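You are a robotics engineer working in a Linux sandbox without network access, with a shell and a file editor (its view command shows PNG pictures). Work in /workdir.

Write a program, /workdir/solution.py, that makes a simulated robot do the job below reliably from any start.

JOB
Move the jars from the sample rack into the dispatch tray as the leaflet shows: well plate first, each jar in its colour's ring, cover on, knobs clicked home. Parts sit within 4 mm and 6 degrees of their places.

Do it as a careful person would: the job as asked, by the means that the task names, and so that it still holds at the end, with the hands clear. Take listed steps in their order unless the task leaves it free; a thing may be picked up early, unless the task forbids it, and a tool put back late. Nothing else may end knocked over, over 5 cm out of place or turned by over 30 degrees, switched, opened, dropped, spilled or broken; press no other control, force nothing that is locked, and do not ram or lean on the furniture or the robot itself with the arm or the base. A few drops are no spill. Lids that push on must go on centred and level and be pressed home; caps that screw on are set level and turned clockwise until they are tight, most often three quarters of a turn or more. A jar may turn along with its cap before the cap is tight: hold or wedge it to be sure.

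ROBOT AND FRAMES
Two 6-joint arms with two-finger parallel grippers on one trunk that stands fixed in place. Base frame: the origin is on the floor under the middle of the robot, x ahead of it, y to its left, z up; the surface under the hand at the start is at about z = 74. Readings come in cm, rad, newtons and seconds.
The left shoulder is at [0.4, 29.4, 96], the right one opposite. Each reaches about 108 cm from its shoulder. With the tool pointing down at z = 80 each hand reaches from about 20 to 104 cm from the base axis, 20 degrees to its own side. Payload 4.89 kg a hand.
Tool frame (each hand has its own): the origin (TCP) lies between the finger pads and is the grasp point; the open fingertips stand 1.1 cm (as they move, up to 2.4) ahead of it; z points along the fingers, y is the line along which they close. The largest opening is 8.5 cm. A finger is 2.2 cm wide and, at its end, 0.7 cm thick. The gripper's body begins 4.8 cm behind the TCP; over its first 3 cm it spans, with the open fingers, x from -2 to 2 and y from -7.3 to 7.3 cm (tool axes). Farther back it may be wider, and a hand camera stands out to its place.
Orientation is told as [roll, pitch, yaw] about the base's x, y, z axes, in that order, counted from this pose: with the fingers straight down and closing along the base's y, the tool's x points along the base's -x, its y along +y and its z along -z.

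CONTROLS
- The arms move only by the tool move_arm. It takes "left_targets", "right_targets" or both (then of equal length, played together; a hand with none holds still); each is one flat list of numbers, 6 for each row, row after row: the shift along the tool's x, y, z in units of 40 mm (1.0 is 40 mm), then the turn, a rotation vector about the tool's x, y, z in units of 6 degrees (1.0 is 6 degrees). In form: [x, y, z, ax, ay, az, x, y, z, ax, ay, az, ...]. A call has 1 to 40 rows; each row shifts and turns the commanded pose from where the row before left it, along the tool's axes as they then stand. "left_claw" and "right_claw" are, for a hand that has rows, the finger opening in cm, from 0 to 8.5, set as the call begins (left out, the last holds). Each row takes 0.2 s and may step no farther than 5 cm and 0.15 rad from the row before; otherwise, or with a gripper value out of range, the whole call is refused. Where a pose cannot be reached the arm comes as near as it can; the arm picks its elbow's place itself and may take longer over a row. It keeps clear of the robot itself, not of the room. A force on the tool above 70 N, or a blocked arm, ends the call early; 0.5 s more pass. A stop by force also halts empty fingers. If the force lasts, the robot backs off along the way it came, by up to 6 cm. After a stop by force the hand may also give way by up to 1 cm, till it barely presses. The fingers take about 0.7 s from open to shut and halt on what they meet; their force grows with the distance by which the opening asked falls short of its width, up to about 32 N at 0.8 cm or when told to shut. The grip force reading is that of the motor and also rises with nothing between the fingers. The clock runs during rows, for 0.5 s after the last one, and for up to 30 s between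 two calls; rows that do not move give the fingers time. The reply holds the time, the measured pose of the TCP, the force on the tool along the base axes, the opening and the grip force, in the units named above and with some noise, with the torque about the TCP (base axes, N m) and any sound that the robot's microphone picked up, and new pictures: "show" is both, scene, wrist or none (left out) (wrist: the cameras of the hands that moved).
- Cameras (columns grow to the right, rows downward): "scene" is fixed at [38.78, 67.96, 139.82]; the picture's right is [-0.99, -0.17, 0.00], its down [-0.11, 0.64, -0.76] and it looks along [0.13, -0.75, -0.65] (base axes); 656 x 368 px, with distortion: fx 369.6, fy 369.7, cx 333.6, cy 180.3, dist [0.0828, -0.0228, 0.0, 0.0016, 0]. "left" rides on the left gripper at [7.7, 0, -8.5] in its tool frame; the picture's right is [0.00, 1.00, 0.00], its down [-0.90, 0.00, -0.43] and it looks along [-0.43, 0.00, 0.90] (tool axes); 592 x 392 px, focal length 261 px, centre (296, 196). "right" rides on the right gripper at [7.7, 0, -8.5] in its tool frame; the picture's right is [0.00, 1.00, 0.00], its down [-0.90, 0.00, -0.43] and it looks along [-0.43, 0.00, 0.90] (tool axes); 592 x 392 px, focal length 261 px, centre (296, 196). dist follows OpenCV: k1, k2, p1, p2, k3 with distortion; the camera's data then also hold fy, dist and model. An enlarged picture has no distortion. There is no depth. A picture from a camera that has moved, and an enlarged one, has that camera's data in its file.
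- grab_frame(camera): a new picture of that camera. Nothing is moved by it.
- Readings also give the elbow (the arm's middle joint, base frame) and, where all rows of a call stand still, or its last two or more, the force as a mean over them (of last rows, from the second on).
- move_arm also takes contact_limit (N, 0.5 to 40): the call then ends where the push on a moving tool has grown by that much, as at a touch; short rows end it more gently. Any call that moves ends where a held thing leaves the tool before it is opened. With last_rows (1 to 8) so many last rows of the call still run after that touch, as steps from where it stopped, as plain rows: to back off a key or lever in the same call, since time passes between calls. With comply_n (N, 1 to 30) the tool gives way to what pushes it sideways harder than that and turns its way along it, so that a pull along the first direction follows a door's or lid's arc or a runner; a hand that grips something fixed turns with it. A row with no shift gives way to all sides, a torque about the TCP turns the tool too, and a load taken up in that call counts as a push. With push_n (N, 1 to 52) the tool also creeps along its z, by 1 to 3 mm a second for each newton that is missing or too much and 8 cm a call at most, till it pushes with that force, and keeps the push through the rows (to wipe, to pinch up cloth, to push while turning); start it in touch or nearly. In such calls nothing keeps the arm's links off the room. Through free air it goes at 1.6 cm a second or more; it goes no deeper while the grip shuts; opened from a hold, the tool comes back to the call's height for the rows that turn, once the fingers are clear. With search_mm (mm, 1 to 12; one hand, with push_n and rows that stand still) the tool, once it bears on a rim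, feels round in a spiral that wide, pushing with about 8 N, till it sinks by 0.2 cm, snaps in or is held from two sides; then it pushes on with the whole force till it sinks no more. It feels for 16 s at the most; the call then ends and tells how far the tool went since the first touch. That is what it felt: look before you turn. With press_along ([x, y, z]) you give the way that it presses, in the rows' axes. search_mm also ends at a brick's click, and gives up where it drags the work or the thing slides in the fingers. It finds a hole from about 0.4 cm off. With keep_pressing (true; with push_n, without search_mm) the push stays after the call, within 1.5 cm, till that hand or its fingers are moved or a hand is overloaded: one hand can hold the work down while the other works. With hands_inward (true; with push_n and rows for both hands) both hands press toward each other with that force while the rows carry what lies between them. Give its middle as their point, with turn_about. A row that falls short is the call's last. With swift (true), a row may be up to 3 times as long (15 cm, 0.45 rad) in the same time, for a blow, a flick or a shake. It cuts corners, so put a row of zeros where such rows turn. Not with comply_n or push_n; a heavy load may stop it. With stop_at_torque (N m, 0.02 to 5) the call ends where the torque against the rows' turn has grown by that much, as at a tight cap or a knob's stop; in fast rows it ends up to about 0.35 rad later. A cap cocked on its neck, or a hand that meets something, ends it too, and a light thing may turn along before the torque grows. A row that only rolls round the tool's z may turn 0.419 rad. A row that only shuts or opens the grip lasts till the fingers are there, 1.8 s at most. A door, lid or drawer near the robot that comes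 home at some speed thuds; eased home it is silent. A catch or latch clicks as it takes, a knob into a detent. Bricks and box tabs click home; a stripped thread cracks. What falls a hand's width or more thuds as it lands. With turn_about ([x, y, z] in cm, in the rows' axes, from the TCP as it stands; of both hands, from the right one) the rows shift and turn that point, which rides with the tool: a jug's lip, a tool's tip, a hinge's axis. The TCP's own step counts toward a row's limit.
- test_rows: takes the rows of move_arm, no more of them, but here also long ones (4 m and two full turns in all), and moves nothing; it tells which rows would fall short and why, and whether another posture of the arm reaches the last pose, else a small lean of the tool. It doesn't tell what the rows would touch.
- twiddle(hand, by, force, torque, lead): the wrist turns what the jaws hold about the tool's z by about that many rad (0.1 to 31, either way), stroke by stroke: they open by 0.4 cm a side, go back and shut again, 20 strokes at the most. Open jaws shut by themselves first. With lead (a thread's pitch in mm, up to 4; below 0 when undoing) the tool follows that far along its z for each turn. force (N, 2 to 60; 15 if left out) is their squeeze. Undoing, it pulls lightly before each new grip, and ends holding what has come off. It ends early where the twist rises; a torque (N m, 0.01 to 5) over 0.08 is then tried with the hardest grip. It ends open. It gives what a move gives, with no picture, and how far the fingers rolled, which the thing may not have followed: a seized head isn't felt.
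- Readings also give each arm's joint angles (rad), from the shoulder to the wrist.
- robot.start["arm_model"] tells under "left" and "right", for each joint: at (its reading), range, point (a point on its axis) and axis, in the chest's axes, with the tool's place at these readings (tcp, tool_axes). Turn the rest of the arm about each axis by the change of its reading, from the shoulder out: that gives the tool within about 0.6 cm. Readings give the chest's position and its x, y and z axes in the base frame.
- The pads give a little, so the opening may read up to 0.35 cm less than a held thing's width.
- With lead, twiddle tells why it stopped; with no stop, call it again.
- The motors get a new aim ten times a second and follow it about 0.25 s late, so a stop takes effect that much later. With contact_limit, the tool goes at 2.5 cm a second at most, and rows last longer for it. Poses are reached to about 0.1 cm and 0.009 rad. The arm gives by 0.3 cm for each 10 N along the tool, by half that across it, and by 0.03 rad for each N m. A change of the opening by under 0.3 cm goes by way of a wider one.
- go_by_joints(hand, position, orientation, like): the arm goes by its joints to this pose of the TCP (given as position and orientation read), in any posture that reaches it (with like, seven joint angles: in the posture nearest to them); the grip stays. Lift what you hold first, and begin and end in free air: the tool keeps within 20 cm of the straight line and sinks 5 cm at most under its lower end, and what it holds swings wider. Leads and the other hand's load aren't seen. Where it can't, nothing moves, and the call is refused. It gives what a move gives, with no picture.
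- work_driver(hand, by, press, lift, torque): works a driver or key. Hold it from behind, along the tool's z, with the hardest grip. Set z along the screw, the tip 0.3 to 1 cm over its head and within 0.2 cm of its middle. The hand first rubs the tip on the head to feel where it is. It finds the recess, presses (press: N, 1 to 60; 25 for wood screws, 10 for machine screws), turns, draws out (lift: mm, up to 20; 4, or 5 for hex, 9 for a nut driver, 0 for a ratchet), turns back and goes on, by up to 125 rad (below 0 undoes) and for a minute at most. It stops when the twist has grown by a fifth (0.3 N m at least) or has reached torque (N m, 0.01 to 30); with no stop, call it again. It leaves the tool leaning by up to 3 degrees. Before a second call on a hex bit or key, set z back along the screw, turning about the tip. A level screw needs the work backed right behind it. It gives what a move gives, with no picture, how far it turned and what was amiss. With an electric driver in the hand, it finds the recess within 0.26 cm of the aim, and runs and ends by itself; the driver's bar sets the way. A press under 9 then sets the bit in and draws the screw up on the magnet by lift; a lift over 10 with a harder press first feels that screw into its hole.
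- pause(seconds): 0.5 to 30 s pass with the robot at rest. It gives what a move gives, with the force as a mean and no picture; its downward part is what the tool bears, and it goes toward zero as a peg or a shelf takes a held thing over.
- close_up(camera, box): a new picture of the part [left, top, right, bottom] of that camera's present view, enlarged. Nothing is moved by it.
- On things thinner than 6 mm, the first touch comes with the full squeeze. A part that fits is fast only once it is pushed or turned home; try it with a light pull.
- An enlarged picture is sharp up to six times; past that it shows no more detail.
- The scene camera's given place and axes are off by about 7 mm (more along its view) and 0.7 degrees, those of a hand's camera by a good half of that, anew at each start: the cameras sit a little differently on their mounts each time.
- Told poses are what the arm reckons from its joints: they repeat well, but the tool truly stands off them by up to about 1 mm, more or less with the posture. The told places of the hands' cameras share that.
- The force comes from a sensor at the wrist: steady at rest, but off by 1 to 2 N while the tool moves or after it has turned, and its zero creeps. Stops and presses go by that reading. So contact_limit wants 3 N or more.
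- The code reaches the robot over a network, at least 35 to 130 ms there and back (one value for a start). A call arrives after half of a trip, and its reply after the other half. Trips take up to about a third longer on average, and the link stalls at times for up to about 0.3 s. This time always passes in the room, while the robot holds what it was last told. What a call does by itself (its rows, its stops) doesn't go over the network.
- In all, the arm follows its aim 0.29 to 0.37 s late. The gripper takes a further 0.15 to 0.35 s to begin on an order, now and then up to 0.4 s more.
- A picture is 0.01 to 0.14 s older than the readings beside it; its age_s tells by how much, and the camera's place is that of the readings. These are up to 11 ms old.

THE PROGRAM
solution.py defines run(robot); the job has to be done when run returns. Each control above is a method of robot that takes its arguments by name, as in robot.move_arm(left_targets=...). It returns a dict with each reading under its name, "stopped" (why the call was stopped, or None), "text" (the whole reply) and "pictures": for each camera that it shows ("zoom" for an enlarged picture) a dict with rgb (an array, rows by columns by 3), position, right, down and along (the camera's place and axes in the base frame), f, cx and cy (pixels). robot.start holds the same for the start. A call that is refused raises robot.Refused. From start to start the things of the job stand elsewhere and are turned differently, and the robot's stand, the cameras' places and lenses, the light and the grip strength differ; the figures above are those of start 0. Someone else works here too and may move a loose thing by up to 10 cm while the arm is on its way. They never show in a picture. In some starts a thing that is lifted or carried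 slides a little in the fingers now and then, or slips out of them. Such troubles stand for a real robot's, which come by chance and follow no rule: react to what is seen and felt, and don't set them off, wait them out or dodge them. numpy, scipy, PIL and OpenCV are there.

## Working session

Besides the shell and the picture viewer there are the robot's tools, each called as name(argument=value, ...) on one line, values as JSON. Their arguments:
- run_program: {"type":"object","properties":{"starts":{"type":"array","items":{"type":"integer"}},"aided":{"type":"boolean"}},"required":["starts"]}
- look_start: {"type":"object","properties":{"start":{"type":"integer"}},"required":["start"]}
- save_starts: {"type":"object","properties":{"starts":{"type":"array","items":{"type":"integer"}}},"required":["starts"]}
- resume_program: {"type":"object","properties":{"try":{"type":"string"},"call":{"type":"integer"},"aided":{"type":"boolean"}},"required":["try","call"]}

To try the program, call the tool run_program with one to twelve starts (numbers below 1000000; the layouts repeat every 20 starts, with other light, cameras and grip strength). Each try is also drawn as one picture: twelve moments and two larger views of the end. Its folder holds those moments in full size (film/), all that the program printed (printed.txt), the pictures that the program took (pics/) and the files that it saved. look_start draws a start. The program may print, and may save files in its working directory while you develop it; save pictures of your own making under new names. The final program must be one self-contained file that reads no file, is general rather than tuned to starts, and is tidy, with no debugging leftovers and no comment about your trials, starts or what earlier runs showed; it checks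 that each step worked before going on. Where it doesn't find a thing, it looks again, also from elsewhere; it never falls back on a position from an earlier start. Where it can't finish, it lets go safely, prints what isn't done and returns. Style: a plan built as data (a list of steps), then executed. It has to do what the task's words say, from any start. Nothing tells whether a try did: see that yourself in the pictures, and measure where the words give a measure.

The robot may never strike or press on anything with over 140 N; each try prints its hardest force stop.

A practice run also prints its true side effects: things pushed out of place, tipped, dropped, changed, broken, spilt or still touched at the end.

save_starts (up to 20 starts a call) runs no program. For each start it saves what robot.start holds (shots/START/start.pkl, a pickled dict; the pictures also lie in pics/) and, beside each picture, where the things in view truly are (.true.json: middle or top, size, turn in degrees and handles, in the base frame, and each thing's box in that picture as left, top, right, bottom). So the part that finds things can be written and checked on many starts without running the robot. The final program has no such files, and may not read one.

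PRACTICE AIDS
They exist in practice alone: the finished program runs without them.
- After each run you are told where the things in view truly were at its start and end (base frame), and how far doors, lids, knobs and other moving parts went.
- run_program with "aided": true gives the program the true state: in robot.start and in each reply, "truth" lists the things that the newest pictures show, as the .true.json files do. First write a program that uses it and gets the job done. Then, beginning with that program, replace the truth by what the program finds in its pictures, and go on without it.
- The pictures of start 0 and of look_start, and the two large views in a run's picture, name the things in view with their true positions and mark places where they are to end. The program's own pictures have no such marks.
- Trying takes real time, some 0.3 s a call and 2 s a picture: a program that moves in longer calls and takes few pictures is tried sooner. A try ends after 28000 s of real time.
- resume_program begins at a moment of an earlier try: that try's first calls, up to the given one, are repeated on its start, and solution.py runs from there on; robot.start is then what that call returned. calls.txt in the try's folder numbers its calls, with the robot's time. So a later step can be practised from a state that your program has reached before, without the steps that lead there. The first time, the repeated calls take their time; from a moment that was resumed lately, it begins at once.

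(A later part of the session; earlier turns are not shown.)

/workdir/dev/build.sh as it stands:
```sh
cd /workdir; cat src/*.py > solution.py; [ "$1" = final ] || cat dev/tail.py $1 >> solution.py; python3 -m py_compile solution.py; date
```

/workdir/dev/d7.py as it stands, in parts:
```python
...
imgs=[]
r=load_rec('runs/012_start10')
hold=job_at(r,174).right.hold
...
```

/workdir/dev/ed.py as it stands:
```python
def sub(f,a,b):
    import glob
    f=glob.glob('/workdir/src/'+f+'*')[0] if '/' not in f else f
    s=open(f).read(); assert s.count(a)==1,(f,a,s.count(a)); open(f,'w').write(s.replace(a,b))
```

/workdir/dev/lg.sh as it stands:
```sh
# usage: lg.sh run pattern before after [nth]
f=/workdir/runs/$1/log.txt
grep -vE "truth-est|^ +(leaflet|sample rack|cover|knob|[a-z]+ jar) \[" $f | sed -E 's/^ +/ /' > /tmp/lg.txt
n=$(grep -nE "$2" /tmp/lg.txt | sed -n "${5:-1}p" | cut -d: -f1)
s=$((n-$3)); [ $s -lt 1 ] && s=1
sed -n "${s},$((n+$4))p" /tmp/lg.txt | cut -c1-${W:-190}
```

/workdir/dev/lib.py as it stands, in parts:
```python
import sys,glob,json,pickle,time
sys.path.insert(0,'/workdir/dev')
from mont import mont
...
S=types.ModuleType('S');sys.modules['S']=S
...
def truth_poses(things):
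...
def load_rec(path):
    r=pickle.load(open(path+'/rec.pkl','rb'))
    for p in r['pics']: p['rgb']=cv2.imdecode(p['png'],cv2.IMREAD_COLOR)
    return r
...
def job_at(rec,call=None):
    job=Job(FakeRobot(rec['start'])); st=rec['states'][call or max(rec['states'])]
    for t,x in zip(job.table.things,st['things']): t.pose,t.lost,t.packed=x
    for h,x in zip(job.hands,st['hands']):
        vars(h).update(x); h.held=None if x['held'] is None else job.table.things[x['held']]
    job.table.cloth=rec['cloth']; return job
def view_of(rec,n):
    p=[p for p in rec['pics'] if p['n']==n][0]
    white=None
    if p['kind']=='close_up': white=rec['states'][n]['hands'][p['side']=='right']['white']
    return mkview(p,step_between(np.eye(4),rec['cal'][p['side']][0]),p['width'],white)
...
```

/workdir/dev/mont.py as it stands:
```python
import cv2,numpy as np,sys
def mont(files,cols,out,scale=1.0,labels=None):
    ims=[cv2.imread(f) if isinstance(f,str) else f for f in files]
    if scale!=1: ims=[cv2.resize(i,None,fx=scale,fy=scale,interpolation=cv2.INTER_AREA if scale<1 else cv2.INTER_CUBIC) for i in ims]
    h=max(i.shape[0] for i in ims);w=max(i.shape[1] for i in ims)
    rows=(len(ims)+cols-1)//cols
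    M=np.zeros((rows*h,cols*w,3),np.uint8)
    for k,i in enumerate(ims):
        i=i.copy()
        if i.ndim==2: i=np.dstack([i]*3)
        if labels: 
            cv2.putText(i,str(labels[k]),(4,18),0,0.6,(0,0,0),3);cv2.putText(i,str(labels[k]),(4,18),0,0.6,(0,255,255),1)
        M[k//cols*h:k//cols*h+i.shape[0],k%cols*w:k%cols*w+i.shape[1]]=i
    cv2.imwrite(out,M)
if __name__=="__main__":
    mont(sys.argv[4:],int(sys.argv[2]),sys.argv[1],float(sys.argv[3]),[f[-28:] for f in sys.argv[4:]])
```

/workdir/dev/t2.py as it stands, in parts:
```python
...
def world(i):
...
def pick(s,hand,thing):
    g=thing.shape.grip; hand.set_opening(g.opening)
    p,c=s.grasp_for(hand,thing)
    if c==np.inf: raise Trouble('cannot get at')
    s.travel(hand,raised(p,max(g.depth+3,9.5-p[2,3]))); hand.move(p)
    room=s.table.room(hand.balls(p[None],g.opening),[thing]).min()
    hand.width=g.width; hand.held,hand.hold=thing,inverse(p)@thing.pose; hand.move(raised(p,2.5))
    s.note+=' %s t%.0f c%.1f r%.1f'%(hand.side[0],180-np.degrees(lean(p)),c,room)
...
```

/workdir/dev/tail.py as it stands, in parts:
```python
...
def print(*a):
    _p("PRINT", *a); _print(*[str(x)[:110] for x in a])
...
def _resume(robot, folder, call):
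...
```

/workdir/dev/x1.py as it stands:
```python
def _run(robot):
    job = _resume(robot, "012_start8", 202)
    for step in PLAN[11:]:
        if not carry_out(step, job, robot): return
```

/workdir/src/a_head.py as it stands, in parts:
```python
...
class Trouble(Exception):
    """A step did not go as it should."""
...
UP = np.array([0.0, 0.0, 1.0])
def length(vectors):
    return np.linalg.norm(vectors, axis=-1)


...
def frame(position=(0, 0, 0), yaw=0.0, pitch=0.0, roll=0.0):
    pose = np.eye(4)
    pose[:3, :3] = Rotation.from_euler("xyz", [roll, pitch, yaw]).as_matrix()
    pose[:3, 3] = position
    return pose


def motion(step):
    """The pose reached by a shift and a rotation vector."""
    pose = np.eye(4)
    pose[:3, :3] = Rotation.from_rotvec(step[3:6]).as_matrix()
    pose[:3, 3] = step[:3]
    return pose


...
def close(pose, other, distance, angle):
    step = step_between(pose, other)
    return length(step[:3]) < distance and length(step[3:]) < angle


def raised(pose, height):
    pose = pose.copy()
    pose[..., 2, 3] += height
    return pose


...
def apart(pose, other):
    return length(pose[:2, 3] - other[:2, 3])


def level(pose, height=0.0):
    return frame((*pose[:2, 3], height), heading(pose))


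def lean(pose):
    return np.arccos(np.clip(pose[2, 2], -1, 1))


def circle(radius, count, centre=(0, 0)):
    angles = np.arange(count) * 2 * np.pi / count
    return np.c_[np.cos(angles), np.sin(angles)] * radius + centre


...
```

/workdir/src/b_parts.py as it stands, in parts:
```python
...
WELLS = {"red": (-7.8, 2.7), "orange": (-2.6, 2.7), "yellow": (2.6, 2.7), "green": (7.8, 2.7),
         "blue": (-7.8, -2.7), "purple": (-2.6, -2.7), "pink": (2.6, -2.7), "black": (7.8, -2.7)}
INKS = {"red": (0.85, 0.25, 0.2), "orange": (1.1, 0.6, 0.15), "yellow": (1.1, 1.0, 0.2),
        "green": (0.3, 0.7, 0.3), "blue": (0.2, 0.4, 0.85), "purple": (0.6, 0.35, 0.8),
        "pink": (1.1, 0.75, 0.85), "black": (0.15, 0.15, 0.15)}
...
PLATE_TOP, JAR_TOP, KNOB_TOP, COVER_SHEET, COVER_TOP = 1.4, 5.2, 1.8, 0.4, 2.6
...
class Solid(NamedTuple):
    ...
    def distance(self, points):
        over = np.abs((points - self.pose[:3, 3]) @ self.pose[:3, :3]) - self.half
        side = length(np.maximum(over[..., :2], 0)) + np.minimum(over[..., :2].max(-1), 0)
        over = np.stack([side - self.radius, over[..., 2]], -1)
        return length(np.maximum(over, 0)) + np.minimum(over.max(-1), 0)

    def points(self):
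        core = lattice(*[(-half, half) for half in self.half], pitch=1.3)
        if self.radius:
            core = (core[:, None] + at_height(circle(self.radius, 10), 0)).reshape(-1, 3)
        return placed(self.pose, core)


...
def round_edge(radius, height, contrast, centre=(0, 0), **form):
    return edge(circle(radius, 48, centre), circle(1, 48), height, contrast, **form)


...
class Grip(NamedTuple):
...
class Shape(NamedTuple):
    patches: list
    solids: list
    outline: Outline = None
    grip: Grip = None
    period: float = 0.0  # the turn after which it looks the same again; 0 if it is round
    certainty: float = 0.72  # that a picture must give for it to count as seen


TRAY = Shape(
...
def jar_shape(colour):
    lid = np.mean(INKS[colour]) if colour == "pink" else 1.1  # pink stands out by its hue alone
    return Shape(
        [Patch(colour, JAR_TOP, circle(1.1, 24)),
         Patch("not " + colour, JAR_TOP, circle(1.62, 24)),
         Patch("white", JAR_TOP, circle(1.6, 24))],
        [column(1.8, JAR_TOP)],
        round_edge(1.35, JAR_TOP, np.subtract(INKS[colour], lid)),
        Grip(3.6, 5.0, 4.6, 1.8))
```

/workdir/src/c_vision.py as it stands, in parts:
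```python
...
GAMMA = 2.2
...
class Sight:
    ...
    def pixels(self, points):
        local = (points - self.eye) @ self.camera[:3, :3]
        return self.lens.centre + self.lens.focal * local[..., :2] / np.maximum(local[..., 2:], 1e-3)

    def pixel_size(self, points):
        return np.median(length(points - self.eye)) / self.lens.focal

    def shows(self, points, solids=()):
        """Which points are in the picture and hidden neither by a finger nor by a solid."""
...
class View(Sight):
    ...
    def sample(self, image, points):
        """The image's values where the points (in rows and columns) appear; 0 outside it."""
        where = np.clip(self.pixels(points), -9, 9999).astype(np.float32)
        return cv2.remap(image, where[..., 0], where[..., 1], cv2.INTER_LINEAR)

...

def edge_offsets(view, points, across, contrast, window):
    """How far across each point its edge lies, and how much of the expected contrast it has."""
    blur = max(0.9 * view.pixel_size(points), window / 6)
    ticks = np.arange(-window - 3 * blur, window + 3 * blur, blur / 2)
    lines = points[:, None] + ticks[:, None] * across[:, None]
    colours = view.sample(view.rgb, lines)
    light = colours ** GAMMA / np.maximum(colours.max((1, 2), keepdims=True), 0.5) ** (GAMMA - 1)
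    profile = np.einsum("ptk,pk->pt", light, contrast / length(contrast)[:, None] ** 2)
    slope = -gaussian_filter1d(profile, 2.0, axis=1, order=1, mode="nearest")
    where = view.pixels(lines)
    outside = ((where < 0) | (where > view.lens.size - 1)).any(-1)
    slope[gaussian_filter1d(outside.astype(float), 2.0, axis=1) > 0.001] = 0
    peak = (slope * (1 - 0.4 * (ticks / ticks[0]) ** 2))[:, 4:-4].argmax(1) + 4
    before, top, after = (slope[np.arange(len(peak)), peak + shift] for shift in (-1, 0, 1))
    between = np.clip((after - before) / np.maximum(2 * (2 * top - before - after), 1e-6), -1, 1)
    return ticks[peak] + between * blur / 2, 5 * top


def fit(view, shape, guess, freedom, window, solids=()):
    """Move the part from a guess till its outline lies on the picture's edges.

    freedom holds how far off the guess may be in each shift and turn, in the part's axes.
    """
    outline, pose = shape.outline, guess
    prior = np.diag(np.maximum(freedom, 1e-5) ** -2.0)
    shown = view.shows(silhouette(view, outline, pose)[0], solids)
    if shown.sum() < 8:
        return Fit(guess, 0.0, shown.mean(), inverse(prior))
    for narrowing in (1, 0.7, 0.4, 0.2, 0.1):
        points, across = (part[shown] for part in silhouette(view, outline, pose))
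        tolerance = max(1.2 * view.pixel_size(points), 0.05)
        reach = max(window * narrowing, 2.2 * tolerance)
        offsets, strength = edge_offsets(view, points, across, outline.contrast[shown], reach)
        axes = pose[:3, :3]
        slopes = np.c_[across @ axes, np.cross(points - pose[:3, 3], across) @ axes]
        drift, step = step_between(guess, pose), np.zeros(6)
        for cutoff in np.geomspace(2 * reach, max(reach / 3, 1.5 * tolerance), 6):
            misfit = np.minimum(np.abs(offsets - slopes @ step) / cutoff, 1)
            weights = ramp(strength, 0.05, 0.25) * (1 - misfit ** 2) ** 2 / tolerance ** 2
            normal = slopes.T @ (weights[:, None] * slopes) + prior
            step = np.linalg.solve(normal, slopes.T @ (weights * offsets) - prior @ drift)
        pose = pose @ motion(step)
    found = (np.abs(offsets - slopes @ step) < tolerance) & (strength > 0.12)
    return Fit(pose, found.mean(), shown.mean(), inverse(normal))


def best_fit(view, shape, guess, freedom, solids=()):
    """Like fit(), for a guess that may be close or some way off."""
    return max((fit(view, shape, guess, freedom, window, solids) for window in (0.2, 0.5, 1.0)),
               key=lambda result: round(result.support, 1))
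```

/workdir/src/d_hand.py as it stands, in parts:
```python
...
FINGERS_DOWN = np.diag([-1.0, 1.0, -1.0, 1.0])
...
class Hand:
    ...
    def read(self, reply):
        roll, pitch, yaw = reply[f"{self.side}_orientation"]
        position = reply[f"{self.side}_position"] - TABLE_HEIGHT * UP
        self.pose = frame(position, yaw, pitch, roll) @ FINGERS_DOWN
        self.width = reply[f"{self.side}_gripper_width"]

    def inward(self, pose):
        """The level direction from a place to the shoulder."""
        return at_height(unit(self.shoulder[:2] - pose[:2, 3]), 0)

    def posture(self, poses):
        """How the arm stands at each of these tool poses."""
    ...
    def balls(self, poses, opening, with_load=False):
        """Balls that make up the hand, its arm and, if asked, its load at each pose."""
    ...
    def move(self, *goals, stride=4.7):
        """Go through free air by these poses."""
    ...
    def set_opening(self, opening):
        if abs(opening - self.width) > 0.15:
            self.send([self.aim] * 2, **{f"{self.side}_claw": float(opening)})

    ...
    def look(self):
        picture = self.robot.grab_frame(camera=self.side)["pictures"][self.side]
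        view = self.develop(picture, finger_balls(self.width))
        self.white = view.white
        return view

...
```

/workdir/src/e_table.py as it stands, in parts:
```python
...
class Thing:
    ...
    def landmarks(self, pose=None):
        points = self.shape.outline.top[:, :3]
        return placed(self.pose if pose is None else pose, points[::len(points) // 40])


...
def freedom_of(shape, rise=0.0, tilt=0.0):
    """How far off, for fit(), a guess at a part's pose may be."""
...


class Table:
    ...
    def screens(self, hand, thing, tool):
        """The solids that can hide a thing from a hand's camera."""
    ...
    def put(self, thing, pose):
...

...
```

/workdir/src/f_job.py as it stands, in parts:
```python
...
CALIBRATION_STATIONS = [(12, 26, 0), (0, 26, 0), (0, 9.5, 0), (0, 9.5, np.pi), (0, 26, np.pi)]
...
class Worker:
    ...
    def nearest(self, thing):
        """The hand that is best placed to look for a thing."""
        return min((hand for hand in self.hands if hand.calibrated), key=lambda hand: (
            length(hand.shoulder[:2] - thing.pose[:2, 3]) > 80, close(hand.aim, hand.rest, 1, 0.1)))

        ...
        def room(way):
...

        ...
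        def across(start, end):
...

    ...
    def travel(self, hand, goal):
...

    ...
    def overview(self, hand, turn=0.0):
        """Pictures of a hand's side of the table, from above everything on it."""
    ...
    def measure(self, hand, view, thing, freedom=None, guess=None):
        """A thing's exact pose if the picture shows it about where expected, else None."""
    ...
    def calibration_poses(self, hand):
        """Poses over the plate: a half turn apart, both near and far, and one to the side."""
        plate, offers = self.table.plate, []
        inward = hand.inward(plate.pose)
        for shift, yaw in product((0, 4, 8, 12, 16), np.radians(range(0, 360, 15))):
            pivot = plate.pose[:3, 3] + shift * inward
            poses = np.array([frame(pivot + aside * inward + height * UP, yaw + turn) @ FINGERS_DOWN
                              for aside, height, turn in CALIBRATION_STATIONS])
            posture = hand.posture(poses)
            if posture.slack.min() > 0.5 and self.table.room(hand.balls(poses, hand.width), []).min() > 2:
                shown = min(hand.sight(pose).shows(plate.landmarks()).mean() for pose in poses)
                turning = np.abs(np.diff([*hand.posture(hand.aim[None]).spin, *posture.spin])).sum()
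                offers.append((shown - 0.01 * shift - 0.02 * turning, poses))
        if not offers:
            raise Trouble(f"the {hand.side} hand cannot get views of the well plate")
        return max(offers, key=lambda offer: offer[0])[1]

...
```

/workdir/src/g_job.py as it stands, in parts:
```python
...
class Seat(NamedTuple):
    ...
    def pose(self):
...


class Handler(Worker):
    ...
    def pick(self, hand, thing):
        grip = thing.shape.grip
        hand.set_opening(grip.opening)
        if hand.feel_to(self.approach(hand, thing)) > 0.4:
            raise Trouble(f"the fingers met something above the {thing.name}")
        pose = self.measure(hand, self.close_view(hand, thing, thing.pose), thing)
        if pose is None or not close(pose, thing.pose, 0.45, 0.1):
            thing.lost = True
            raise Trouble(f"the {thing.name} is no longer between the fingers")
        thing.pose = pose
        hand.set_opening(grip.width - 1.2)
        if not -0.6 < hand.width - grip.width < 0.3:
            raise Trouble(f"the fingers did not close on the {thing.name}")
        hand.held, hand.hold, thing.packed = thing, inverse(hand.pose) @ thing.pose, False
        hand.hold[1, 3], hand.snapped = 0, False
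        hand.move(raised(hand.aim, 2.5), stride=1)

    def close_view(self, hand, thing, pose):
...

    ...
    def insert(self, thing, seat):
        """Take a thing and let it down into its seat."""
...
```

View /workdir/view/a.png

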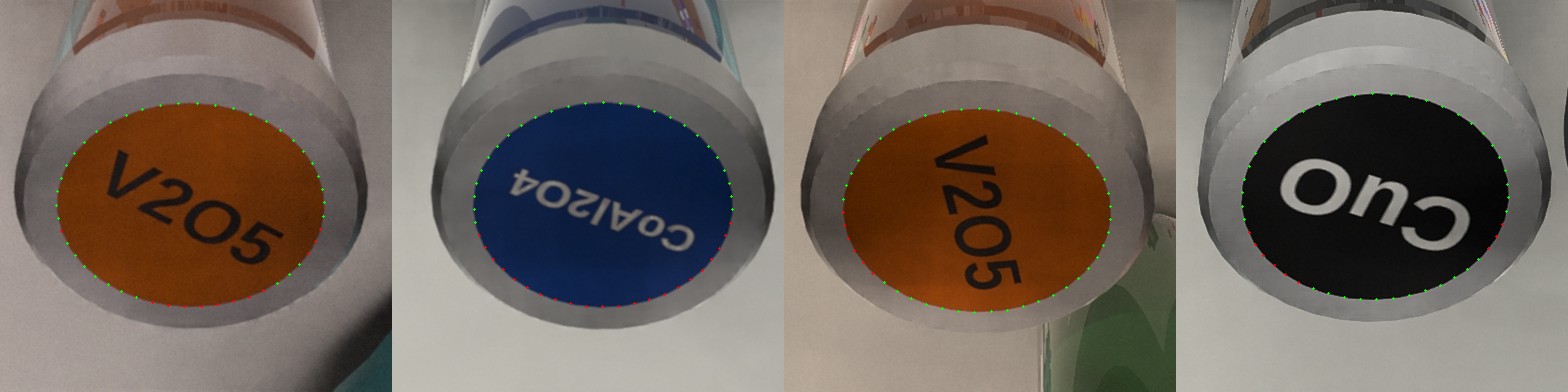

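```bash
cd /workdir && bash dev/lg.sh 016_start20 "did not go home" 34 0; echo; bash dev/lg.sh 016_start12 "left the fingers" 6 0; grep -h "TRUE dispatch" runs/016_start20/log.txt | cut -c1-80 | uniq
```

```text
 < approach  -> [64.39 -18.06 5.43 | r-0.0 p-0.0 y-85.0]
 #165 t359.1 left 8 {'contact_limit': 5} [64.4, -18.04, 79.4] [0.009, 0.0, -1.485] F [-0.2, -0.1, 0.0] w 5.0 0.1  
 bestfit view#166 Fit([64.40 -18.08 0.31 | r-0.0 p-0.0 y0.0] sup 1.00 shown 1.00 doubt 0.017) moved [ 0.014 -0.019  0.    -0.    -0.     0.   ]
 #167 t361.0 left 2 {'left_claw': 2.4000000000000004} [64.4, -18.04, 79.43] [0.009, -0.002, -1.485] F [0.2, 0.2, 0.3] w 3.48 23.0  
 TRUE purple powder jar [64.4, -17.9, 77.0] yaw -28.0 tilt 0 in tool [ 0.14 -0.01  2.43]
 #168 t362.7 left 5  [64.42, -18.07, 81.97] [0.009, 0.0, -1.485] F [0.1, -0.3, -1.1] w 3.48 22.6  
 TRUE purple powder jar [64.4, -18.0, 79.5] yaw -28.0 tilt 0 in tool [ 0.07 -0.04  2.47]
 < fetch  -> left
 > line_up (left)
 #169 t366.9 left 17  [47.77, 3.31, 88.33] [0.01, 0.004, -1.648] F [0.2, 0.3, 0.0] w 3.48 23.1  
 TRUE purple powder jar [47.8, 3.4, 85.9] yaw -38.0 tilt 0 in tool [ 0.08 -0.    2.43]
 fit view#170 Fit([44.04 3.72 0.70 | r0.0 p-0.0 y125.6] sup 1.00 shown 0.61 doubt 0.015) moved [-0.041  0.035  0.    -0.    -0.    -0.001]
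 > check_grip (left)
 bestfit view#171 Fit([47.52 2.84 9.56 | r-6.2 p2.3 y-9.5] sup 0.75 shown 1.00 doubt 0.297) moved [-0.22  -0.49   0.348 -0.114  0.041  0.   ]
 hold [-0.377 -0.315  4.728] [ 0.108  0.059 -0.992] width 3.48
 < line_up  -> [47.77 3.04 5.45 | r3.4 p6.2 y-94.4]
 #172 t370.0 left 10  [47.77, 3.07, 81.44] [0.065, 0.11, -1.648] F [0.0, 0.2, -0.2] w 3.48 23.4  
 TRUE purple powder jar [47.9, 3.4, 79.0] yaw -38.0 tilt 7 in tool [ 0.07 -0.06  2.46]
 #173 t371.2 left 7 {'contact_limit': 6} [47.8, 3.04, 81.06] [0.065, 0.11, -1.648] F [-0.8, -0.3, 0.8] w 3.48 23.1 STOP stopped in row 3 (left hand): the force on the tool changed by as much
 TRUE purple powder jar [48.0, 3.4, 78.6] yaw -38.0 tilt 7 in tool [0.1  0.01 2.49]
 #174 t388.5 left 3 {'push_n': 8, 'search_mm': 4} [47.5, 2.9, 80.43] [0.068, 0.131, -1.608] F [-1.2, -7.7, 8.6] w 3.51 22.7  ['the left tool went since the first touch: [-0.29, -0.14, -0.59]
 TRUE dispatch tray [44.1, 4.3, 77.6] yaw 126.0 tilt 0 in tool [ 0.89 -3.64  2.73]
 TRUE well plate [44.0, 4.4, 75.4] yaw 126.0 tilt 0 in tool [ 0.7  -3.9   4.91]
 TRUE red powder jar [46.5, -3.6, 77.3] yaw -131.0 tilt 0 in tool [-6.89 -0.91  2.19]
 TRUE orange powder jar [43.4, 0.6, 77.3] yaw -113.0 tilt 0 in tool [-2.84 -4.19  2.5 ]
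 TRUE yellow powder jar [40.4, 4.8, 77.3] yaw -4.0 tilt 0 in tool [ 1.21 -7.37  2.82]
 TRUE green powder jar [37.4, 9.0, 77.3] yaw 179.0 tilt 0 in tool [  5.26 -10.56   3.14]
 TRUE blue powder jar [50.9, -0.4, 77.3] yaw -127.0 tilt 0 in tool [-3.55  3.33  2.92]
 TRUE purple powder jar [47.7, 3.6, 78.2] yaw -34.0 tilt 17 in tool [0.41 0.02 2.31]
 > shortfall (left,[47.74 3.18 0.70 | r0.0 p-0.0 y125.6])
 > check_grip (left)
 bestfit view#175 Fit([47.80 3.82 1.56 | r9.5 p-1.5 y-7.3] sup 0.75 shown 1.00 doubt 0.253) moved [ 0.195  0.702 -0.141  0.143 -0.02   0.   ]
 hold [ 0.398 -0.117  4.916] [-0.033  0.027 -0.999] width 3.51
 < shortfall  -> 0.91
! insert the purple jar did not go home

 #33 t96.3 left 5  [73.22, 46.45, 78.9] [-0.003, 0.004, 2.421] F [-0.4, 0.0, -3.2] w 4.55 33.1  
 TRUE well plate [73.2, 46.4, 77.1] yaw 2.0 tilt 0 in tool [0.01 0.06 1.8 ]
 < fetch  -> left
 > line_up (left)
 #34 t99.2 left 28  [73.16, 45.58, 85.85] [-0.002, 0.002, 2.337] F [-0.4, -0.3, -0.8] w 3.52 0.0 STOP stopped in row 8 (left hand): the held thing left the tool 
 TRUE well plate [73.2, 46.6, 74.7] yaw 1.0 tilt 0 in tool [-0.73 -0.71 11.15]
 ! line_up the well plate has left the fingers
        TRUE dispatch tray [44.1, 4.3, 77.6] yaw 126.0 tilt 0 in tool [ 0.89 -3.
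```

```bash
cd /workdir && cat > /tmp/d.py <<'EOF'
import sys; sys.path.insert(0,'/workdir/dev')
from lib import *
import collections
def js(colour,k):
    c=np.subtract(INKS[colour],1.1); d=c-k*c.mean() if colour!='black' else c
    d=d*(d@c)/(d@d)
    return jar_shape(colour)._replace(outline=round_edge(1.35,JAR_TOP,d))
rng=np.random.default_rng(0); res=collections.defaultdict(list)
for run in ('012_start8','012_start10','016_start1','016_start2','016_start12','016_start20'):
    rec=load_rec('runs/'+run)
    for p in rec['pics']:
        if p['kind']=='close_up' and ('check_grip' in p['by'] or 'close_view' in p['by']):
            v=view_of(rec,p['n'])
            tr=min([x for x in p['truth'] if 'powder' in x['name']],key=lambda x:length(x['centre'][:2]-v.tool[:2,3])); col=tr['name'].split()[0]
            if tr['tilt']>1: continue
            T=frame(np.subtract(tr['centre'],(0,0,76.6)))
            gs=[T@motion(rng.normal(size=6)*[s,s,s,s/30,s/30,0]) for s in (0.05,0.2,0.4)]
            for k in (0,0.5,0.75,0.9,1):
                sh=js(col,k)
                for g in gs:
                    r=best_fit(v,sh,g,freedom_of(sh,1,0.1))
                    res[col,k].append((lean(r.pose)>0.03,r.support))
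for col in WELLS:
    print(col.ljust(7),' | '.join('k%.2f bad %d/%d min good %.2f'%(k,sum(a for a,b in x),len(x),min(b for a,b in x if not a)) for (c,k),x in res.items() if c==col))
print(sorted(b for x in res.values() for a,b in x if a)[-8:])
EOF
time python3 /tmp/d.py
```

```text
red     k0.00 bad 9/54 min good 0.98 | k0.50 bad 9/54 min good 0.92 | k0.75 bad 5/54 min good 0.90 | k0.90 bad 3/54 min good 0.88 | k1.00 bad 0/54 min good 0.83
orange  k0.00 bad 12/54 min good 0.94 | k0.50 bad 4/54 min good 0.93 | k0.75 bad 3/54 min good 0.93 | k0.90 bad 1/54 min good 0.93 | k1.00 bad 1/54 min good 0.94
yellow  k0.00 bad 4/36 min good 0.94 | k0.50 bad 1/36 min good 0.94 | k0.75 bad 0/36 min good 0.94 | k0.90 bad 0/36 min good 0.94 | k1.00 bad 0/36 min good 0.94
green   k0.00 bad 7/36 min good 0.98 | k0.50 bad 7/36 min good 0.98 | k0.75 bad 7/36 min good 0.98 | k0.90 bad 4/36 min good 1.00 | k1.00 bad 0/36 min good 0.65
blue    k0.00 bad 10/36 min good 1.00 | k0.50 bad 9/36 min good 1.00 | k0.75 bad 9/36 min good 1.00 | k0.90 bad 7/36 min good 0.96 | k1.00 bad 1/36 min good 0.83
purple  k0.00 bad 8/30 min good 1.00 | k0.50 bad 8/30 min good 1.00 | k0.75 bad 7/30 min good 1.00 | k0.90 bad 7/30 min good 1.00 | k1.00 bad 4/30 min good 0.84
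pink    k0.00 bad 7/27 min good 1.00 | k0.50 bad 3/27 min good 1.00 | k0.75 bad 0/27 min good 1.00 | k0.90 bad 0/27 min good 1.00 | k1.00 bad 0/27 min good 1.00
black   k0.00 bad 4/27 min good 1.00 | k0.50 bad 4/27 min good 1.00 | k0.75 bad 4/27 min good 1.00 | k0.90 bad 4/27 min good 1.00 | k1.00 bad 4/27 min good 1.00
[np.float64(0.8157894736842105), np.float64(0.8181818181818182), np.float64(0.8333333333333334), np.float64(0.8333333333333334), np.float64(0.8333333333333334), np.float64(0.8717948717948718), np.float64(0.8717948717948718), np.float64(0.8717948717948718)]
real	0m36.260s
user	0m35.933s
sys	0m0.237s
```

```bash
cd /workdir && cat > /tmp/e1.py <<'EOF'
import sys; sys.path.insert(0,'dev')
from ed import sub
s=open('src/c_vision.py').read()
a=s.index('def best_fit(')
s=s[:a]+'''def best_fit(view, shape, guess, freedom, solids=()):
    """Like fit(), for a guess that may be close or some way off."""
    starts = [((0, 0), window) for window in (0.15, 0.4, 1.0)]
    starts += [(shift, 0.25) for shift in (*circle(0.35, 6), *circle(0.75, 12))]
    best = None
    for shift, window in starts:
        result = fit(view, shape, guess @ frame((*shift, 0)), freedom, window, solids)
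        if best is None or result.support > best.support + 0.04:
            best = result
        if best.support > 0.92:
            break
    return best


'''.rstrip('\n')+'\n\n'
open('src/c_vision.py','w').write(s)
EOF
python3 /tmp/e1.py; sed -i 's/for k in (0,0.5,0.75,0.9,1)/for k in (0,0.5,0.75)/' /tmp/d.py; time python3 /tmp/d.py; tail -c 100 src/c_vision.py | od -c | tail -3; tail -c 30 src/b_parts.py | od -c | tail -3; head -c 10 src/d_hand.py | od -c
```

```text
red     k0.00 bad 2/54 min good 0.96 | k0.50 bad 1/54 min good 0.92 | k0.75 bad 2/54 min good 0.90
orange  k0.00 bad 1/54 min good 0.94 | k0.50 bad 0/54 min good 0.93 | k0.75 bad 0/54 min good 0.93
yellow  k0.00 bad 0/36 min good 0.94 | k0.50 bad 0/36 min good 0.78 | k0.75 bad 0/36 min good 0.94
green   k0.00 bad 3/36 min good 0.98 | k0.50 bad 3/36 min good 0.98 | k0.75 bad 2/36 min good 0.98
blue    k0.00 bad 5/36 min good 1.00 | k0.50 bad 5/36 min good 1.00 | k0.75 bad 5/36 min good 1.00
purple  k0.00 bad 4/30 min good 1.00 | k0.50 bad 4/30 min good 1.00 | k0.75 bad 3/30 min good 1.00
pink    k0.00 bad 2/27 min good 1.00 | k0.50 bad 0/27 min good 1.00 | k0.75 bad 0/27 min good 1.00
black   k0.00 bad 1/27 min good 1.00 | k0.50 bad 1/27 min good 1.00 | k0.75 bad 1/27 min good 1.00
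[np.float64(0.85), np.float64(0.85), np.float64(0.8536585365853658), np.float64(0.8536585365853658), np.float64(0.8571428571428571), np.float64(0.868421052631579), np.float64(0.875), np.float64(0.8780487804878049)]
0000120   a   k  \n                   r   e   t   u   r   n       b   e
0000140   s   t  \n  \n
0000144
0000000           G   r   i   p   (   3   .   6   ,       5   .   0   ,
0000020       4   .   6   ,       1   .   8   )   )  \n  \n  \n
0000036
0000000   #       -   -   -   -   -   -   -   -
0000012
real	0m23.421s
user	0m23.391s
sys	0m0.220s
```

```bash
cd /workdir && cp src/c_vision.py /tmp/c_old.py && cat > /tmp/e1.py <<'EOF'
import sys; sys.path.insert(0,'dev')
from ed import sub
s=open('src/c_vision.py').read()
a=s.index('def edge_offsets('); b=s.index('def fit(')
s=s[:a]+'''def edge_offsets(view, points, across, contrast, window):
    """How far across each point its edge lies, and how much of the expected contrast it has.

    The edge is chosen by its ratio of colours, which shade does not change, and then placed
    by the amount of light, which blur does not shift.
    """
    def slope_of(values):
        profile = np.einsum("ptk,pk->pt", values, contrast / length(contrast)[:, None] ** 2)
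        return -gaussian_filter1d(profile, 2.0, axis=1, order=1, mode="nearest") * inside

    blur = max(0.9 * view.pixel_size(points), window / 6)
    ticks = np.arange(-window - 3 * blur, window + 3 * blur, blur / 2)
    lines = points[:, None] + ticks[:, None] * across[:, None]
    colours, where = view.sample(view.rgb, lines), view.pixels(lines)
    outside = ((where < 0) | (where > view.lens.size - 1)).any(-1)
    inside = gaussian_filter1d(outside.astype(float), 2.0, axis=1) < 0.001
    merit = slope_of(np.log(colours + 0.1)) * (1 - 0.4 * (ticks / ticks[0]) ** 2)
    near = np.abs(ticks - ticks[merit[:, 4:-4].argmax(1) + 4, None]) < 1.1 * blur
    slope = slope_of(colours ** GAMMA / np.maximum(colours.max((1, 2), keepdims=True), 0.5) ** (GAMMA - 1))
    peak = np.where(near, slope, -np.inf)[:, 1:-1].argmax(1) + 1
    before, top, after = (slope[np.arange(len(peak)), peak + shift] for shift in (-1, 0, 1))
    between = np.clip((after - before) / np.maximum(2 * (2 * top - before - after), 1e-6), -1, 1)
    return ticks[peak] + between * blur / 2, 5 * top


'''+s[b:]
open('src/c_vision.py','w').write(s)
EOF
python3 /tmp/e1.py; time python3 /tmp/d.py
```

```text
red     k0.00 bad 0/54 min good 0.98 | k0.50 bad 0/54 min good 0.94 | k0.75 bad 0/54 min good 0.98
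orange  k0.00 bad 0/54 min good 0.93 | k0.50 bad 0/54 min good 0.93 | k0.75 bad 1/54 min good 0.93
yellow  k0.00 bad 0/36 min good 0.94 | k0.50 bad 0/36 min good 0.94 | k0.75 bad 0/36 min good 0.94
green   k0.00 bad 0/36 min good 0.98 | k0.50 bad 0/36 min good 0.98 | k0.75 bad 0/36 min good 0.98
blue    k0.00 bad 0/36 min good 1.00 | k0.50 bad 0/36 min good 1.00 | k0.75 bad 0/36 min good 1.00
purple  k0.00 bad 0/30 min good 1.00 | k0.50 bad 0/30 min good 1.00 | k0.75 bad 0/30 min good 1.00
pink    k0.00 bad 0/27 min good 1.00 | k0.50 bad 0/27 min good 1.00 | k0.75 bad 0/27 min good 1.00
black   k0.00 bad 0/27 min good 1.00 | k0.50 bad 0/27 min good 1.00 | k0.75 bad 0/27 min good 1.00
[np.float64(0.75)]
real	0m19.255s
user	0m19.191s
sys	0m0.244s
```

```bash
cd /workdir && cat > /tmp/d2.py <<'EOF'
import sys; sys.path.insert(0,'/workdir/dev')
from lib import *
import collections
new=S.edge_offsets
s=open('/tmp/c_old.py').read(); exec(s[s.index('def edge_offsets('):s.index('def fit(')],S.__dict__); old=S.edge_offsets
rng=np.random.default_rng(0); res=collections.defaultdict(list)
for run in ('012_start8','012_start10','015_start8','016_start1','016_start2','016_start12','016_start20'):
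    rec=load_rec('runs/'+run)
    for p in rec['pics']:
        v=view_of(rec,p['n']); tr=truth_poses(p['truth']); job=job_at(rec,p['n']); T=job.table; h=getattr(job,p['side'])
        for k,t in dict(tray=T.tray,plate=T.plate,cover=T.cover,knob=T.knobs[0]).items():
            for P in tr.get(k,[]):
                if v.shows(t.landmarks(P)).mean()<0.4: continue
                sc=T.screens(h,t,v.tool); g=P@motion(rng.normal(size=6)*[.15,.15,0,0,0,.005]); o=[]
                for f in (old,new):
                    S.edge_offsets=f; o.append(fit(v,t.shape,g,freedom_of(t.shape),0.5,sc))
                if o[0].shown>0.3: res[k].append((o[0].support,o[1].support,apart(o[0].pose,o[1].pose)))
for k,x in res.items():
    x=np.array(x); print(k,len(x),np.percentile(x[:,0],[2,10,50]),np.percentile(x[:,1],[2,10,50]),np.percentile(x[:,1]-x[:,0],[0,5,95,100]),np.percentile(x[:,2],[50,95,100]))
EOF
time python3 /tmp/d2.py
```

```text
tray 186 [0.763 0.882 0.97 ] [0.689 0.824 0.951] [-0.736 -0.155  0.008  0.032] [0.002 0.1   0.797]
plate 237 [0.666 0.828 0.98 ] [0.582 0.689 0.98 ] [-0.36  -0.18   0.013  0.045] [0.    0.012 0.302]
cover 149 [0.334 0.782 0.967] [0.325 0.822 0.97 ] [-0.035 -0.013  0.031  0.147] [0.    0.021 0.375]
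knob 190 [0.786 0.885 1.   ] [0.771 0.885 1.   ] [-0.147 -0.042  0.042  0.167] [0.    0.007 0.032]
real	0m50.759s
user	0m50.698s
sys	0m0.208s
```

```bash
cd /workdir && cat > /tmp/e1.py <<'EOF'
import sys; sys.path.insert(0,'dev')
from ed import sub
sub('c_','''def edge_offsets(view, points, across, contrast, window):
    """How far across each point its edge lies, and how much of the expected contrast it has.

    The edge is chosen by its ratio of colours, which shade does not change, and then placed
    by the amount of light, which blur does not shift.
    """''','''def edge_offsets(view, points, across, contrast, window, by_ratio=False):
    """How far across each point its edge lies, and how much of the expected contrast it has."""''')
sub('c_','''    merit = slope_of(np.log(colours + 0.1)) * (1 - 0.4 * (ticks / ticks[0]) ** 2)
    near = np.abs(ticks - ticks[merit[:, 4:-4].argmax(1) + 4, None]) < 1.1 * blur
    slope = slope_of(colours ** GAMMA / np.maximum(colours.max((1, 2), keepdims=True), 0.5) ** (GAMMA - 1))
''','''    brightest = np.maximum(colours.max((1, 2), keepdims=True), 0.5)
    slope = slope_of(brightest * (colours / brightest) ** GAMMA)
    merit = (slope_of(np.log(colours + 0.1)) if by_ratio else slope) * (1 - 0.4 * (ticks / ticks[0]) ** 2)
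    near = np.abs(ticks - ticks[merit[:, 4:-4].argmax(1) + 4, None]) < 1.1 * blur
''')
sub('c_','''edge_offsets(view, points, across, outline.contrast[shown], reach)''','''edge_offsets(view, points, across, outline.contrast[shown], reach,
                                         shape.shaded)''')
sub('b_','''    certainty: float = 0.72  # that a picture must give for it to count as seen
''','''    certainty: float = 0.72  # that a picture must give for it to count as seen
    shaded: bool = False  # its edges may lie in shade: go by the ratio of colours across them
''')
sub('b_','Grip(3.6, 5.0, 4.6, 1.8))','Grip(3.6, 5.0, 4.6, 1.8), shaded=True)')
sub('g_','''        pose = self.measure(hand, self.close_view(hand, thing, thing.pose), thing)
        if pose is None or not close(pose, thing.pose, 0.45, 0.1):
            thing.lost = True
            raise Trouble(f"the {thing.name} is no longer between the fingers")
        thing.pose = pose
''','''        view = self.close_view(hand, thing, thing.pose)
        result = fit(view, thing.shape, thing.pose, freedom_of(thing.shape, 0.2), 0.3)
        if result.support < 0.65 or not close(result.pose, thing.pose, 0.5, 0.1):
            thing.lost = True
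            raise Trouble(f"the {thing.name} is no longer between the fingers")
        thing.pose = result.pose
''')
EOF
python3 /tmp/e1.py; sed -i 's/def edge_offsets(view, points, across, contrast, window)/def edge_offsets(view, points, across, contrast, window, x=0)/' /tmp/c_old.py; python3 /tmp/d2.py & python3 /tmp/d.py | cut -c1-40; wait
cat > /tmp/d3.py <<'EOF'
import sys; sys.path.insert(0,'/workdir/dev')
from t2 import *
for i in (7,9):
    job=world(i); hand=job.left; plate=job.table.plate; inward=hand.inward(plate.pose)
    for shift in (-8,-4,0,4):
        b=[]
        for yaw in np.radians(range(0,360,15)):
            pivot = plate.pose[:3, 3] + shift * inward
            poses = np.array([frame(pivot + aside * inward + height * UP, yaw + turn) @ FINGERS_DOWN for aside, height, turn in CALIBRATION_STATIONS])
            b.append((hand.posture(poses).slack.min(),hand.posture(poses).slack,job.table.room(hand.balls(poses, hand.width), []).min(1)))
        print(i,shift,max(b,key=lambda x:x[0]))
EOF
python3 /tmp/d3.py
```

```text
red     k0.00 bad 0/54 min good 0.98 | k
orange  k0.00 bad 0/54 min good 0.93 | k
yellow  k0.00 bad 0/36 min good 0.94 | k
green   k0.00 bad 0/36 min good 0.98 | k
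blue    k0.00 bad 0/36 min good 1.00 | k
purple  k0.00 bad 0/30 min good 1.00 | k
pink    k0.00 bad 0/27 min good 1.00 | k
black   k0.00 bad 0/27 min good 1.00 | k
[np.float64(0.75)]
tray 186 [0.763 0.882 0.97 ] [0.766 0.882 0.97 ] [-0.011  0.     0.     0.008] [0.    0.    0.001]
plate 237 [0.666 0.828 0.98 ] [0.667 0.827 0.98 ] [-0.005  0.     0.     0.015] [0.   0.   0.01]
cover 149 [0.334 0.782 0.967] [0.334 0.782 0.967] [-0.005  0.     0.     0.   ] [0.    0.    0.002]
knob 190 [0.786 0.885 1.   ] [0.786 0.885 1.   ] [-0.024  0.     0.     0.023] [0.    0.    0.006]
7 -8 (np.float64(7.521319961611443), array([ 7.521, 17.   , 17.   , 11.12 , 11.12 ]), array([23.49 , 22.805,  6.99 ,  6.99 , 22.805]))
7 -4 (np.float64(3.1748467680202204), array([ 3.175, 16.008, 16.008,  5.36 ,  5.36 ]), array([22.839, 23.49 ,  6.99 ,  6.99 , 23.49 ]))
7 0 (np.float64(-1.2883736693395793), array([-1.288, 11.791, 11.791, -0.512, -0.512]), array([22.834, 23.49 ,  6.99 ,  6.99 , 23.49 ]))
7 4 (np.float64(-5.946140823399643), array([-5.946,  7.521,  7.521, -1.93 , -1.93 ]), array([23.539, 22.436,  6.99 ,  6.99 , 22.436]))
9 -8 (np.float64(6.7503406395490515), array([ 6.75 , 17.   , 17.   ,  8.028,  8.028]), array([23.49, 23.49,  6.99,  6.99, 23.49]))
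9 -4 (np.float64(2.3866434087053676), array([ 2.387, 15.257, 15.257,  7.485,  7.485]), array([23.49, 23.49,  6.99,  6.99, 23.49]))
9 0 (np.float64(-2.104012135517511), array([-2.104,  1.59 ,  1.59 , 11.032, 11.032]), array([23.49, 23.49,  6.99,  6.99, 23.49]))
9 4 (np.float64(-6.810551127612019), array([-6.811,  6.75 ,  6.75 ,  1.237,  1.237]), array([23.612, 23.49 ,  6.99 ,  6.99 , 23.49 ]))
```

```bash
cd /workdir && python3 - <<'EOF'
import sys; sys.path.insert(0,'dev')
from ed import sub
sub('f_','''        inward = hand.inward(plate.pose)
''','''        roomward = hand.inward(plate.pose) * (1 if hand.distance(plate.pose) > 55 else -1)
''')
sub('f_','pivot = plate.pose[:3, 3] + shift * inward','pivot = plate.pose[:3, 3] + shift * roomward')
sub('f_','pivot + aside * inward','pivot + aside * roomward')
sub('f_','length(hand.shoulder[:2] - thing.pose[:2, 3]) > 80','hand.distance(thing.pose) > 80')
sub('d_','''    def inward(self, pose):''','''    def distance(self, pose):
        return length(self.shoulder[:2] - pose[:2, 3])

    def inward(self, pose):''')
EOF
grep -n -A8 "== set the red" runs/016_start20/log.txt | grep -m1 "#"
cat > dev/x2.py <<'EOF'
def _drop(job, thing, where, pitch, yaw=0.0):
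    h = job.right
    job.pick(h, thing)
    job.travel(h, frame((*where[:2], 18), yaw, pitch) @ FINGERS_DOWN)
    h.move(frame(where, yaw, pitch) @ FINGERS_DOWN)
    job.table.put(thing, level(h.pose @ h.hold)); h.held = None
    h.set_opening(7); h.move(raised(h.aim, 8)); h.look()
def _run(robot):
    job = _resume(robot, "016_start20", 59); T = job.table; J = T.jars
    _drop(job, J["red"], (80, -27, 8), 1.0, 0.5)
    _drop(job, J["pink"], (58, -17, 11), 0.9, 0)
    _drop(job, J["black"], (45, 2, 12), 0.9, 0)
    _drop(job, J["green"], (40, -30, 14), 0, 0)
    _drop(job, J["yellow"], (70.5, -17.5, 14), 0, 0)
    _drop(job, T.knobs[0], (32, -18, 12), 0, 0)
    _drop(job, T.knobs[1], (42, -18, 12), 0.9, 0)
    for turn in (0, 1.2): job.overview(job.right, turn)
EOF
bash dev/build.sh dev/x2.py
```

```text
166-        #61 t165.0 right 2 {'right_claw': 5.0} [81.03, -14.93, 107.99] [0.0, 0.004, 0.005] F [0.3, -0.3, 0.1] w 5.0 0.0  
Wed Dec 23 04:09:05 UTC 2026
```

```bash
cd /workdir && sed -i 's/"016_start20", 59/"016_start20", 60/' dev/x2.py && bash dev/build.sh dev/x2.py
```

```text
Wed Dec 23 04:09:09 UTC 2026
```

resume_program(try="016_start20", call=60, aided=true)

```text
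start 20: the program ran to its end; ended at 173 s after 10 calls; force stops 0; side effects: jt red is still touched; picture: runs/017_start20/film.png
truly, at the start (base frame, cm): dispatch tray middle [43.9, 3.9, 77.6], turned 126.0 degrees; well plate middle [54.2, 27.4, 74.7], turned 1.0 degrees; red powder jar middle [83.5, -29.1, 76.6], turned -131.0 degrees; orange powder jar middle [63.8, -23.4, 77.0], turned -120.0 degrees; yellow powder jar middle [69.8, -18.5, 77.0], turned -5.0 degrees; green powder jar middle [52.8, -22.3, 77.0], turned -166.0 degrees; blue powder jar middle [69.2, -24.0, 77.0], turned -97.0 degrees; purple powder jar middle [64.3, -17.9, 77.0], turned -28.0 degrees; pink powder jar middle [79.9, -18.8, 76.6], turned -42.0 degrees; black powder jar middle [37.7, -31.8, 76.6], turned -91.0 degrees; jar cover middle [66.5, 2.3, 75.3], turned -86.0 degrees; press knob middle [77.1, -30.7, 74.9], turned 59.0 degrees; press knob middle [29.3, -18.5, 74.9], turned 54.0 degrees; teal t-shirt middle [56.9, -43.6, 78.6], its own corners (two of the hem, then the upper outer ends) [[66.7, -47.9, 74.2], [63.5, -46.0, 74.1], [66.6, -39.6, 77.1], [66.5, -41.0, 74.4]], the middle of its top edge [51.0, -41.4, 81.9], 12% lying open; leaflet middle [85.7, 10.0, 87.3], turned -89.0 degrees; sample rack middle [61.3, -20.4, 74.8], turned -6.0 degrees
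truly, at the end (base frame, cm): dispatch tray middle [43.9, 3.9, 77.6], turned 126.0 degrees; well plate middle [44.0, 3.8, 75.4], turned 126.0 degrees; red powder jar middle [66.4, -30.4, 102.5], turned -80.0 degrees; orange powder jar middle [63.8, -23.4, 77.0], turned -120.0 degrees; yellow powder jar middle [69.8, -18.5, 77.0], turned -5.0 degrees; green powder jar middle [52.8, -22.3, 77.0], turned -166.0 degrees; blue powder jar middle [69.2, -24.0, 77.0], turned -97.0 degrees; purple powder jar middle [64.3, -17.9, 77.0], turned -28.0 degrees; pink powder jar middle [79.9, -18.8, 76.6], turned -42.0 degrees; black powder jar middle [37.7, -31.8, 76.6], turned -91.0 degrees; jar cover middle [66.5, 2.3, 75.3], turned -86.0 degrees; press knob middle [77.1, -30.7, 74.9], turned 59.0 degrees; press knob middle [29.3, -18.5, 74.9], turned 54.0 degrees; sample rack middle [61.3, -20.4, 74.8], turned -6.0 degrees; teal t-shirt middle [56.9, -43.6, 78.6], its own corners (two of the hem, then the upper outer ends) [[66.7, -47.9, 74.2], [63.5, -46.0, 74.1], [66.6, -39.6, 77.1], [66.5, -41.0, 74.4]], the middle of its top edge [51.0, -41.4, 81.9], 12% lying open
Traceback (most recent call last):
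  File "solution.py", line 1543, in run
    _run(_R)
    ~~~~^^^^
  File "solution.py", line 1558, in _run
    _drop(job, J["red"], (80, -27, 8), 1.0, 0.5)
    ~~~~~^^^^^^^^^^^^^^^^^^^^^^^^^^^^^^^^^^^^^^^
  File "solution.py", line 1552, in _drop
    job.travel(h, frame((*where[:2], 18), yaw, pitch) @ FINGERS_DOWN)
    ~~~~~~~~~~^^^^^^^^^^^^^^^^^^^^^^^^^^^^^^^^^^^^^^^^^^^^^^^^^^^^^^^
  File "solution.py", line 990, in travel
    hand.move(*self.route(hand, goal))
    ~~~~~~~~~^^^^^^^^^^^^^^^^^^^^^^^^^
  File "solution.py", line 710, in move
    raise Trouble(f"the {self.side} arm fell short of its goal")
<run_path>.Trouble: the right arm fell short of its goal

cpu 2 s, 3 pictures
```

```bash
cd /workdir; grep -E "#(6[89]|70)" runs/017_start20/log.txt | cut -c1-900; cat > /tmp/d.py <<'EOF'
import sys; sys.path.insert(0,'/workdir/dev')
from lib import *
rec=load_rec('runs/017_start20'); job=job_at(rec,68); h=job.right
print(rec['start']['arm_model']['right'])
for p in (1.0,-1.0):
  for yaw in (0.5,0.5+np.pi):
    g=frame((80,-27,18),yaw,p)@FINGERS_DOWN
    print(g[:3,2],h.posture(g[None])[:3])
EOF
python3 /tmp/d.py
```

```text
    #68 t165.8 right 2 {'right_claw': 2.4000000000000004} [83.63, -29.2, 79.02] [-0.004, -0.002, -0.174] F [0.4, 0.3, 0.1] w 3.51 22.8  
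    #69 t167.5 right 5  [83.64, -29.23, 81.57] [-0.004, -0.002, -0.174] F [-0.1, 0.3, -1.0] w 3.51 22.7  
  #70 t172.6 right 29  [68.24, -29.41, 103.69] [0.002, 1.0, 0.504] F [0.0, -1.4, 0.4] w 3.51 22.9  ['right hand out of reach, approached as far as the arm can: row 21 (row 21: joint 3 at its end (1 is at the shoulder); short by 3.1 cm and 0.0 rad)']
{'at': [-0.2913, -0.25499, 0.0, 2.18829, 1.934, 1.5708, -0.29112], 'range': [[-2.96706, 2.96706], [-1.65806, 1.95477], [0.0, 0.0], [0.03491, 2.86234], [-1.15192, 4.76475], [-2.96706, 2.96706], [-3.05433, 3.05433]], 'point': [[6.0, -42.0, 0.0], [9.96, -28.78, 0.0], [9.96, -28.78, 0.0], [-4.07, -38.25, 41.13], [31.04, -48.78, 27.23], [34.69, -36.61, 27.23], [44.28, -39.49, 17.24]], 'axis': [[0.0, 0.0, 1.0], [0.2872, 0.9579, 0.0], [0.0, 0.0, 0.0], [0.2872, 0.9579, 0.0], [-0.2872, -0.9579, 0.0], [-0.9579, 0.2872, -0.0008], [0.0008, -0.0002, -1.0]], 'slides': [False, False, False, False, False, False, False], 'tcp': [44.29, -39.49, 3.03], 'tool_axes': [[-1.0, 0.0002, -0.0008], [0.0002, 1.0, -0.0002], [0.0008, -0.0002, -1.0]]}
[-0.738 -0.403 -0.54 ] (array([0.123]), array([0.211]), array([-9.918]))
[ 0.738  0.403 -0.54 ] (array([-0.145]), array([-2.756]), array([3.489]))
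[ 0.738  0.403 -0.54 ] (array([-0.145]), array([0.386]), array([6.883]))
[-0.738 -0.403 -0.54 ] (array([0.123]), array([-2.931]), array([-9.918]))
```

```bash
cd /workdir && sed -i 's/(80, -27, 8), 1.0, 0.5/(83, -27, 8), -0.9, 0.5/; s/(58, -17, 11), 0.9, 0/(58, -17, 11), -0.9, -0.5/; s/(45, 2, 12), 0.9, 0/(45, 2, 12), -0.9, 0.6/; s/(42, -18, 12), 0.9, 0/(46, -14, 12), -0.8, 0/' dev/x2.py && bash dev/build.sh dev/x2.py
```

```text
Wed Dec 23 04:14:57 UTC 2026
```

resume_program(try="016_start20", call=60, aided=true)

```text
start 20: the program ran to its end; ended at 337 s after 110 calls; force stops 0; side effects: none; picture: runs/018_start20/film.png
truly, at the start (base frame, cm): dispatch tray middle [43.9, 3.9, 77.6], turned 126.0 degrees; well plate middle [54.2, 27.4, 74.7], turned 1.0 degrees; red powder jar middle [83.5, -29.1, 76.6], turned -131.0 degrees; orange powder jar middle [63.8, -23.4, 77.0], turned -120.0 degrees; yellow powder jar middle [69.8, -18.5, 77.0], turned -5.0 degrees; green powder jar middle [52.8, -22.3, 77.0], turned -166.0 degrees; blue powder jar middle [69.2, -24.0, 77.0], turned -97.0 degrees; purple powder jar middle [64.3, -17.9, 77.0], turned -28.0 degrees; pink powder jar middle [79.9, -18.8, 76.6], turned -42.0 degrees; black powder jar middle [37.7, -31.8, 76.6], turned -91.0 degrees; jar cover middle [66.5, 2.3, 75.3], turned -86.0 degrees; press knob middle [77.1, -30.7, 74.9], turned 59.0 degrees; press knob middle [29.3, -18.5, 74.9], turned 54.0 degrees; teal t-shirt middle [56.9, -43.6, 78.6], its own corners (two of the hem, then the upper outer ends) [[66.7, -47.9, 74.2], [63.5, -46.0, 74.1], [66.6, -39.6, 77.1], [66.5, -41.0, 74.4]], the middle of its top edge [51.0, -41.4, 81.9], 12% lying open; leaflet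 middle [85.7, 10.0, 87.3], turned -89.0 degrees; sample rack middle [61.3, -20.4, 74.8], turned -6.0 degrees
truly, at the end (base frame, cm): dispatch tray middle [43.9, 3.9, 77.6], turned 126.0 degrees; well plate middle [44.0, 3.8, 75.4], turned 126.0 degrees; red powder jar middle [85.9, -25.4, 76.6], turned -96.0 degrees; orange powder jar middle [63.8, -23.4, 77.0], turned -120.0 degrees; yellow powder jar middle [69.0, -19.2, 77.0], turned -55.0 degrees; blue powder jar middle [69.3, -24.1, 77.0], turned -96.0 degrees; purple powder jar middle [64.3, -17.9, 77.0], turned -28.0 degrees; pink powder jar middle [56.5, -16.4, 77.2], turned -118.0 degrees; black powder jar middle [48.4, 3.8, 77.6], turned -40.0 degrees; jar cover middle [66.5, 2.3, 75.3], turned -86.0 degrees; press knob middle [52.3, -16.6, 76.3], turned 52.0 degrees; leaflet middle [85.7, 10.0, 87.3], turned -89.0 degrees; sample rack middle [61.3, -20.4, 74.8], turned -6.0 degrees
cpu 13 s, 34 pictures
```

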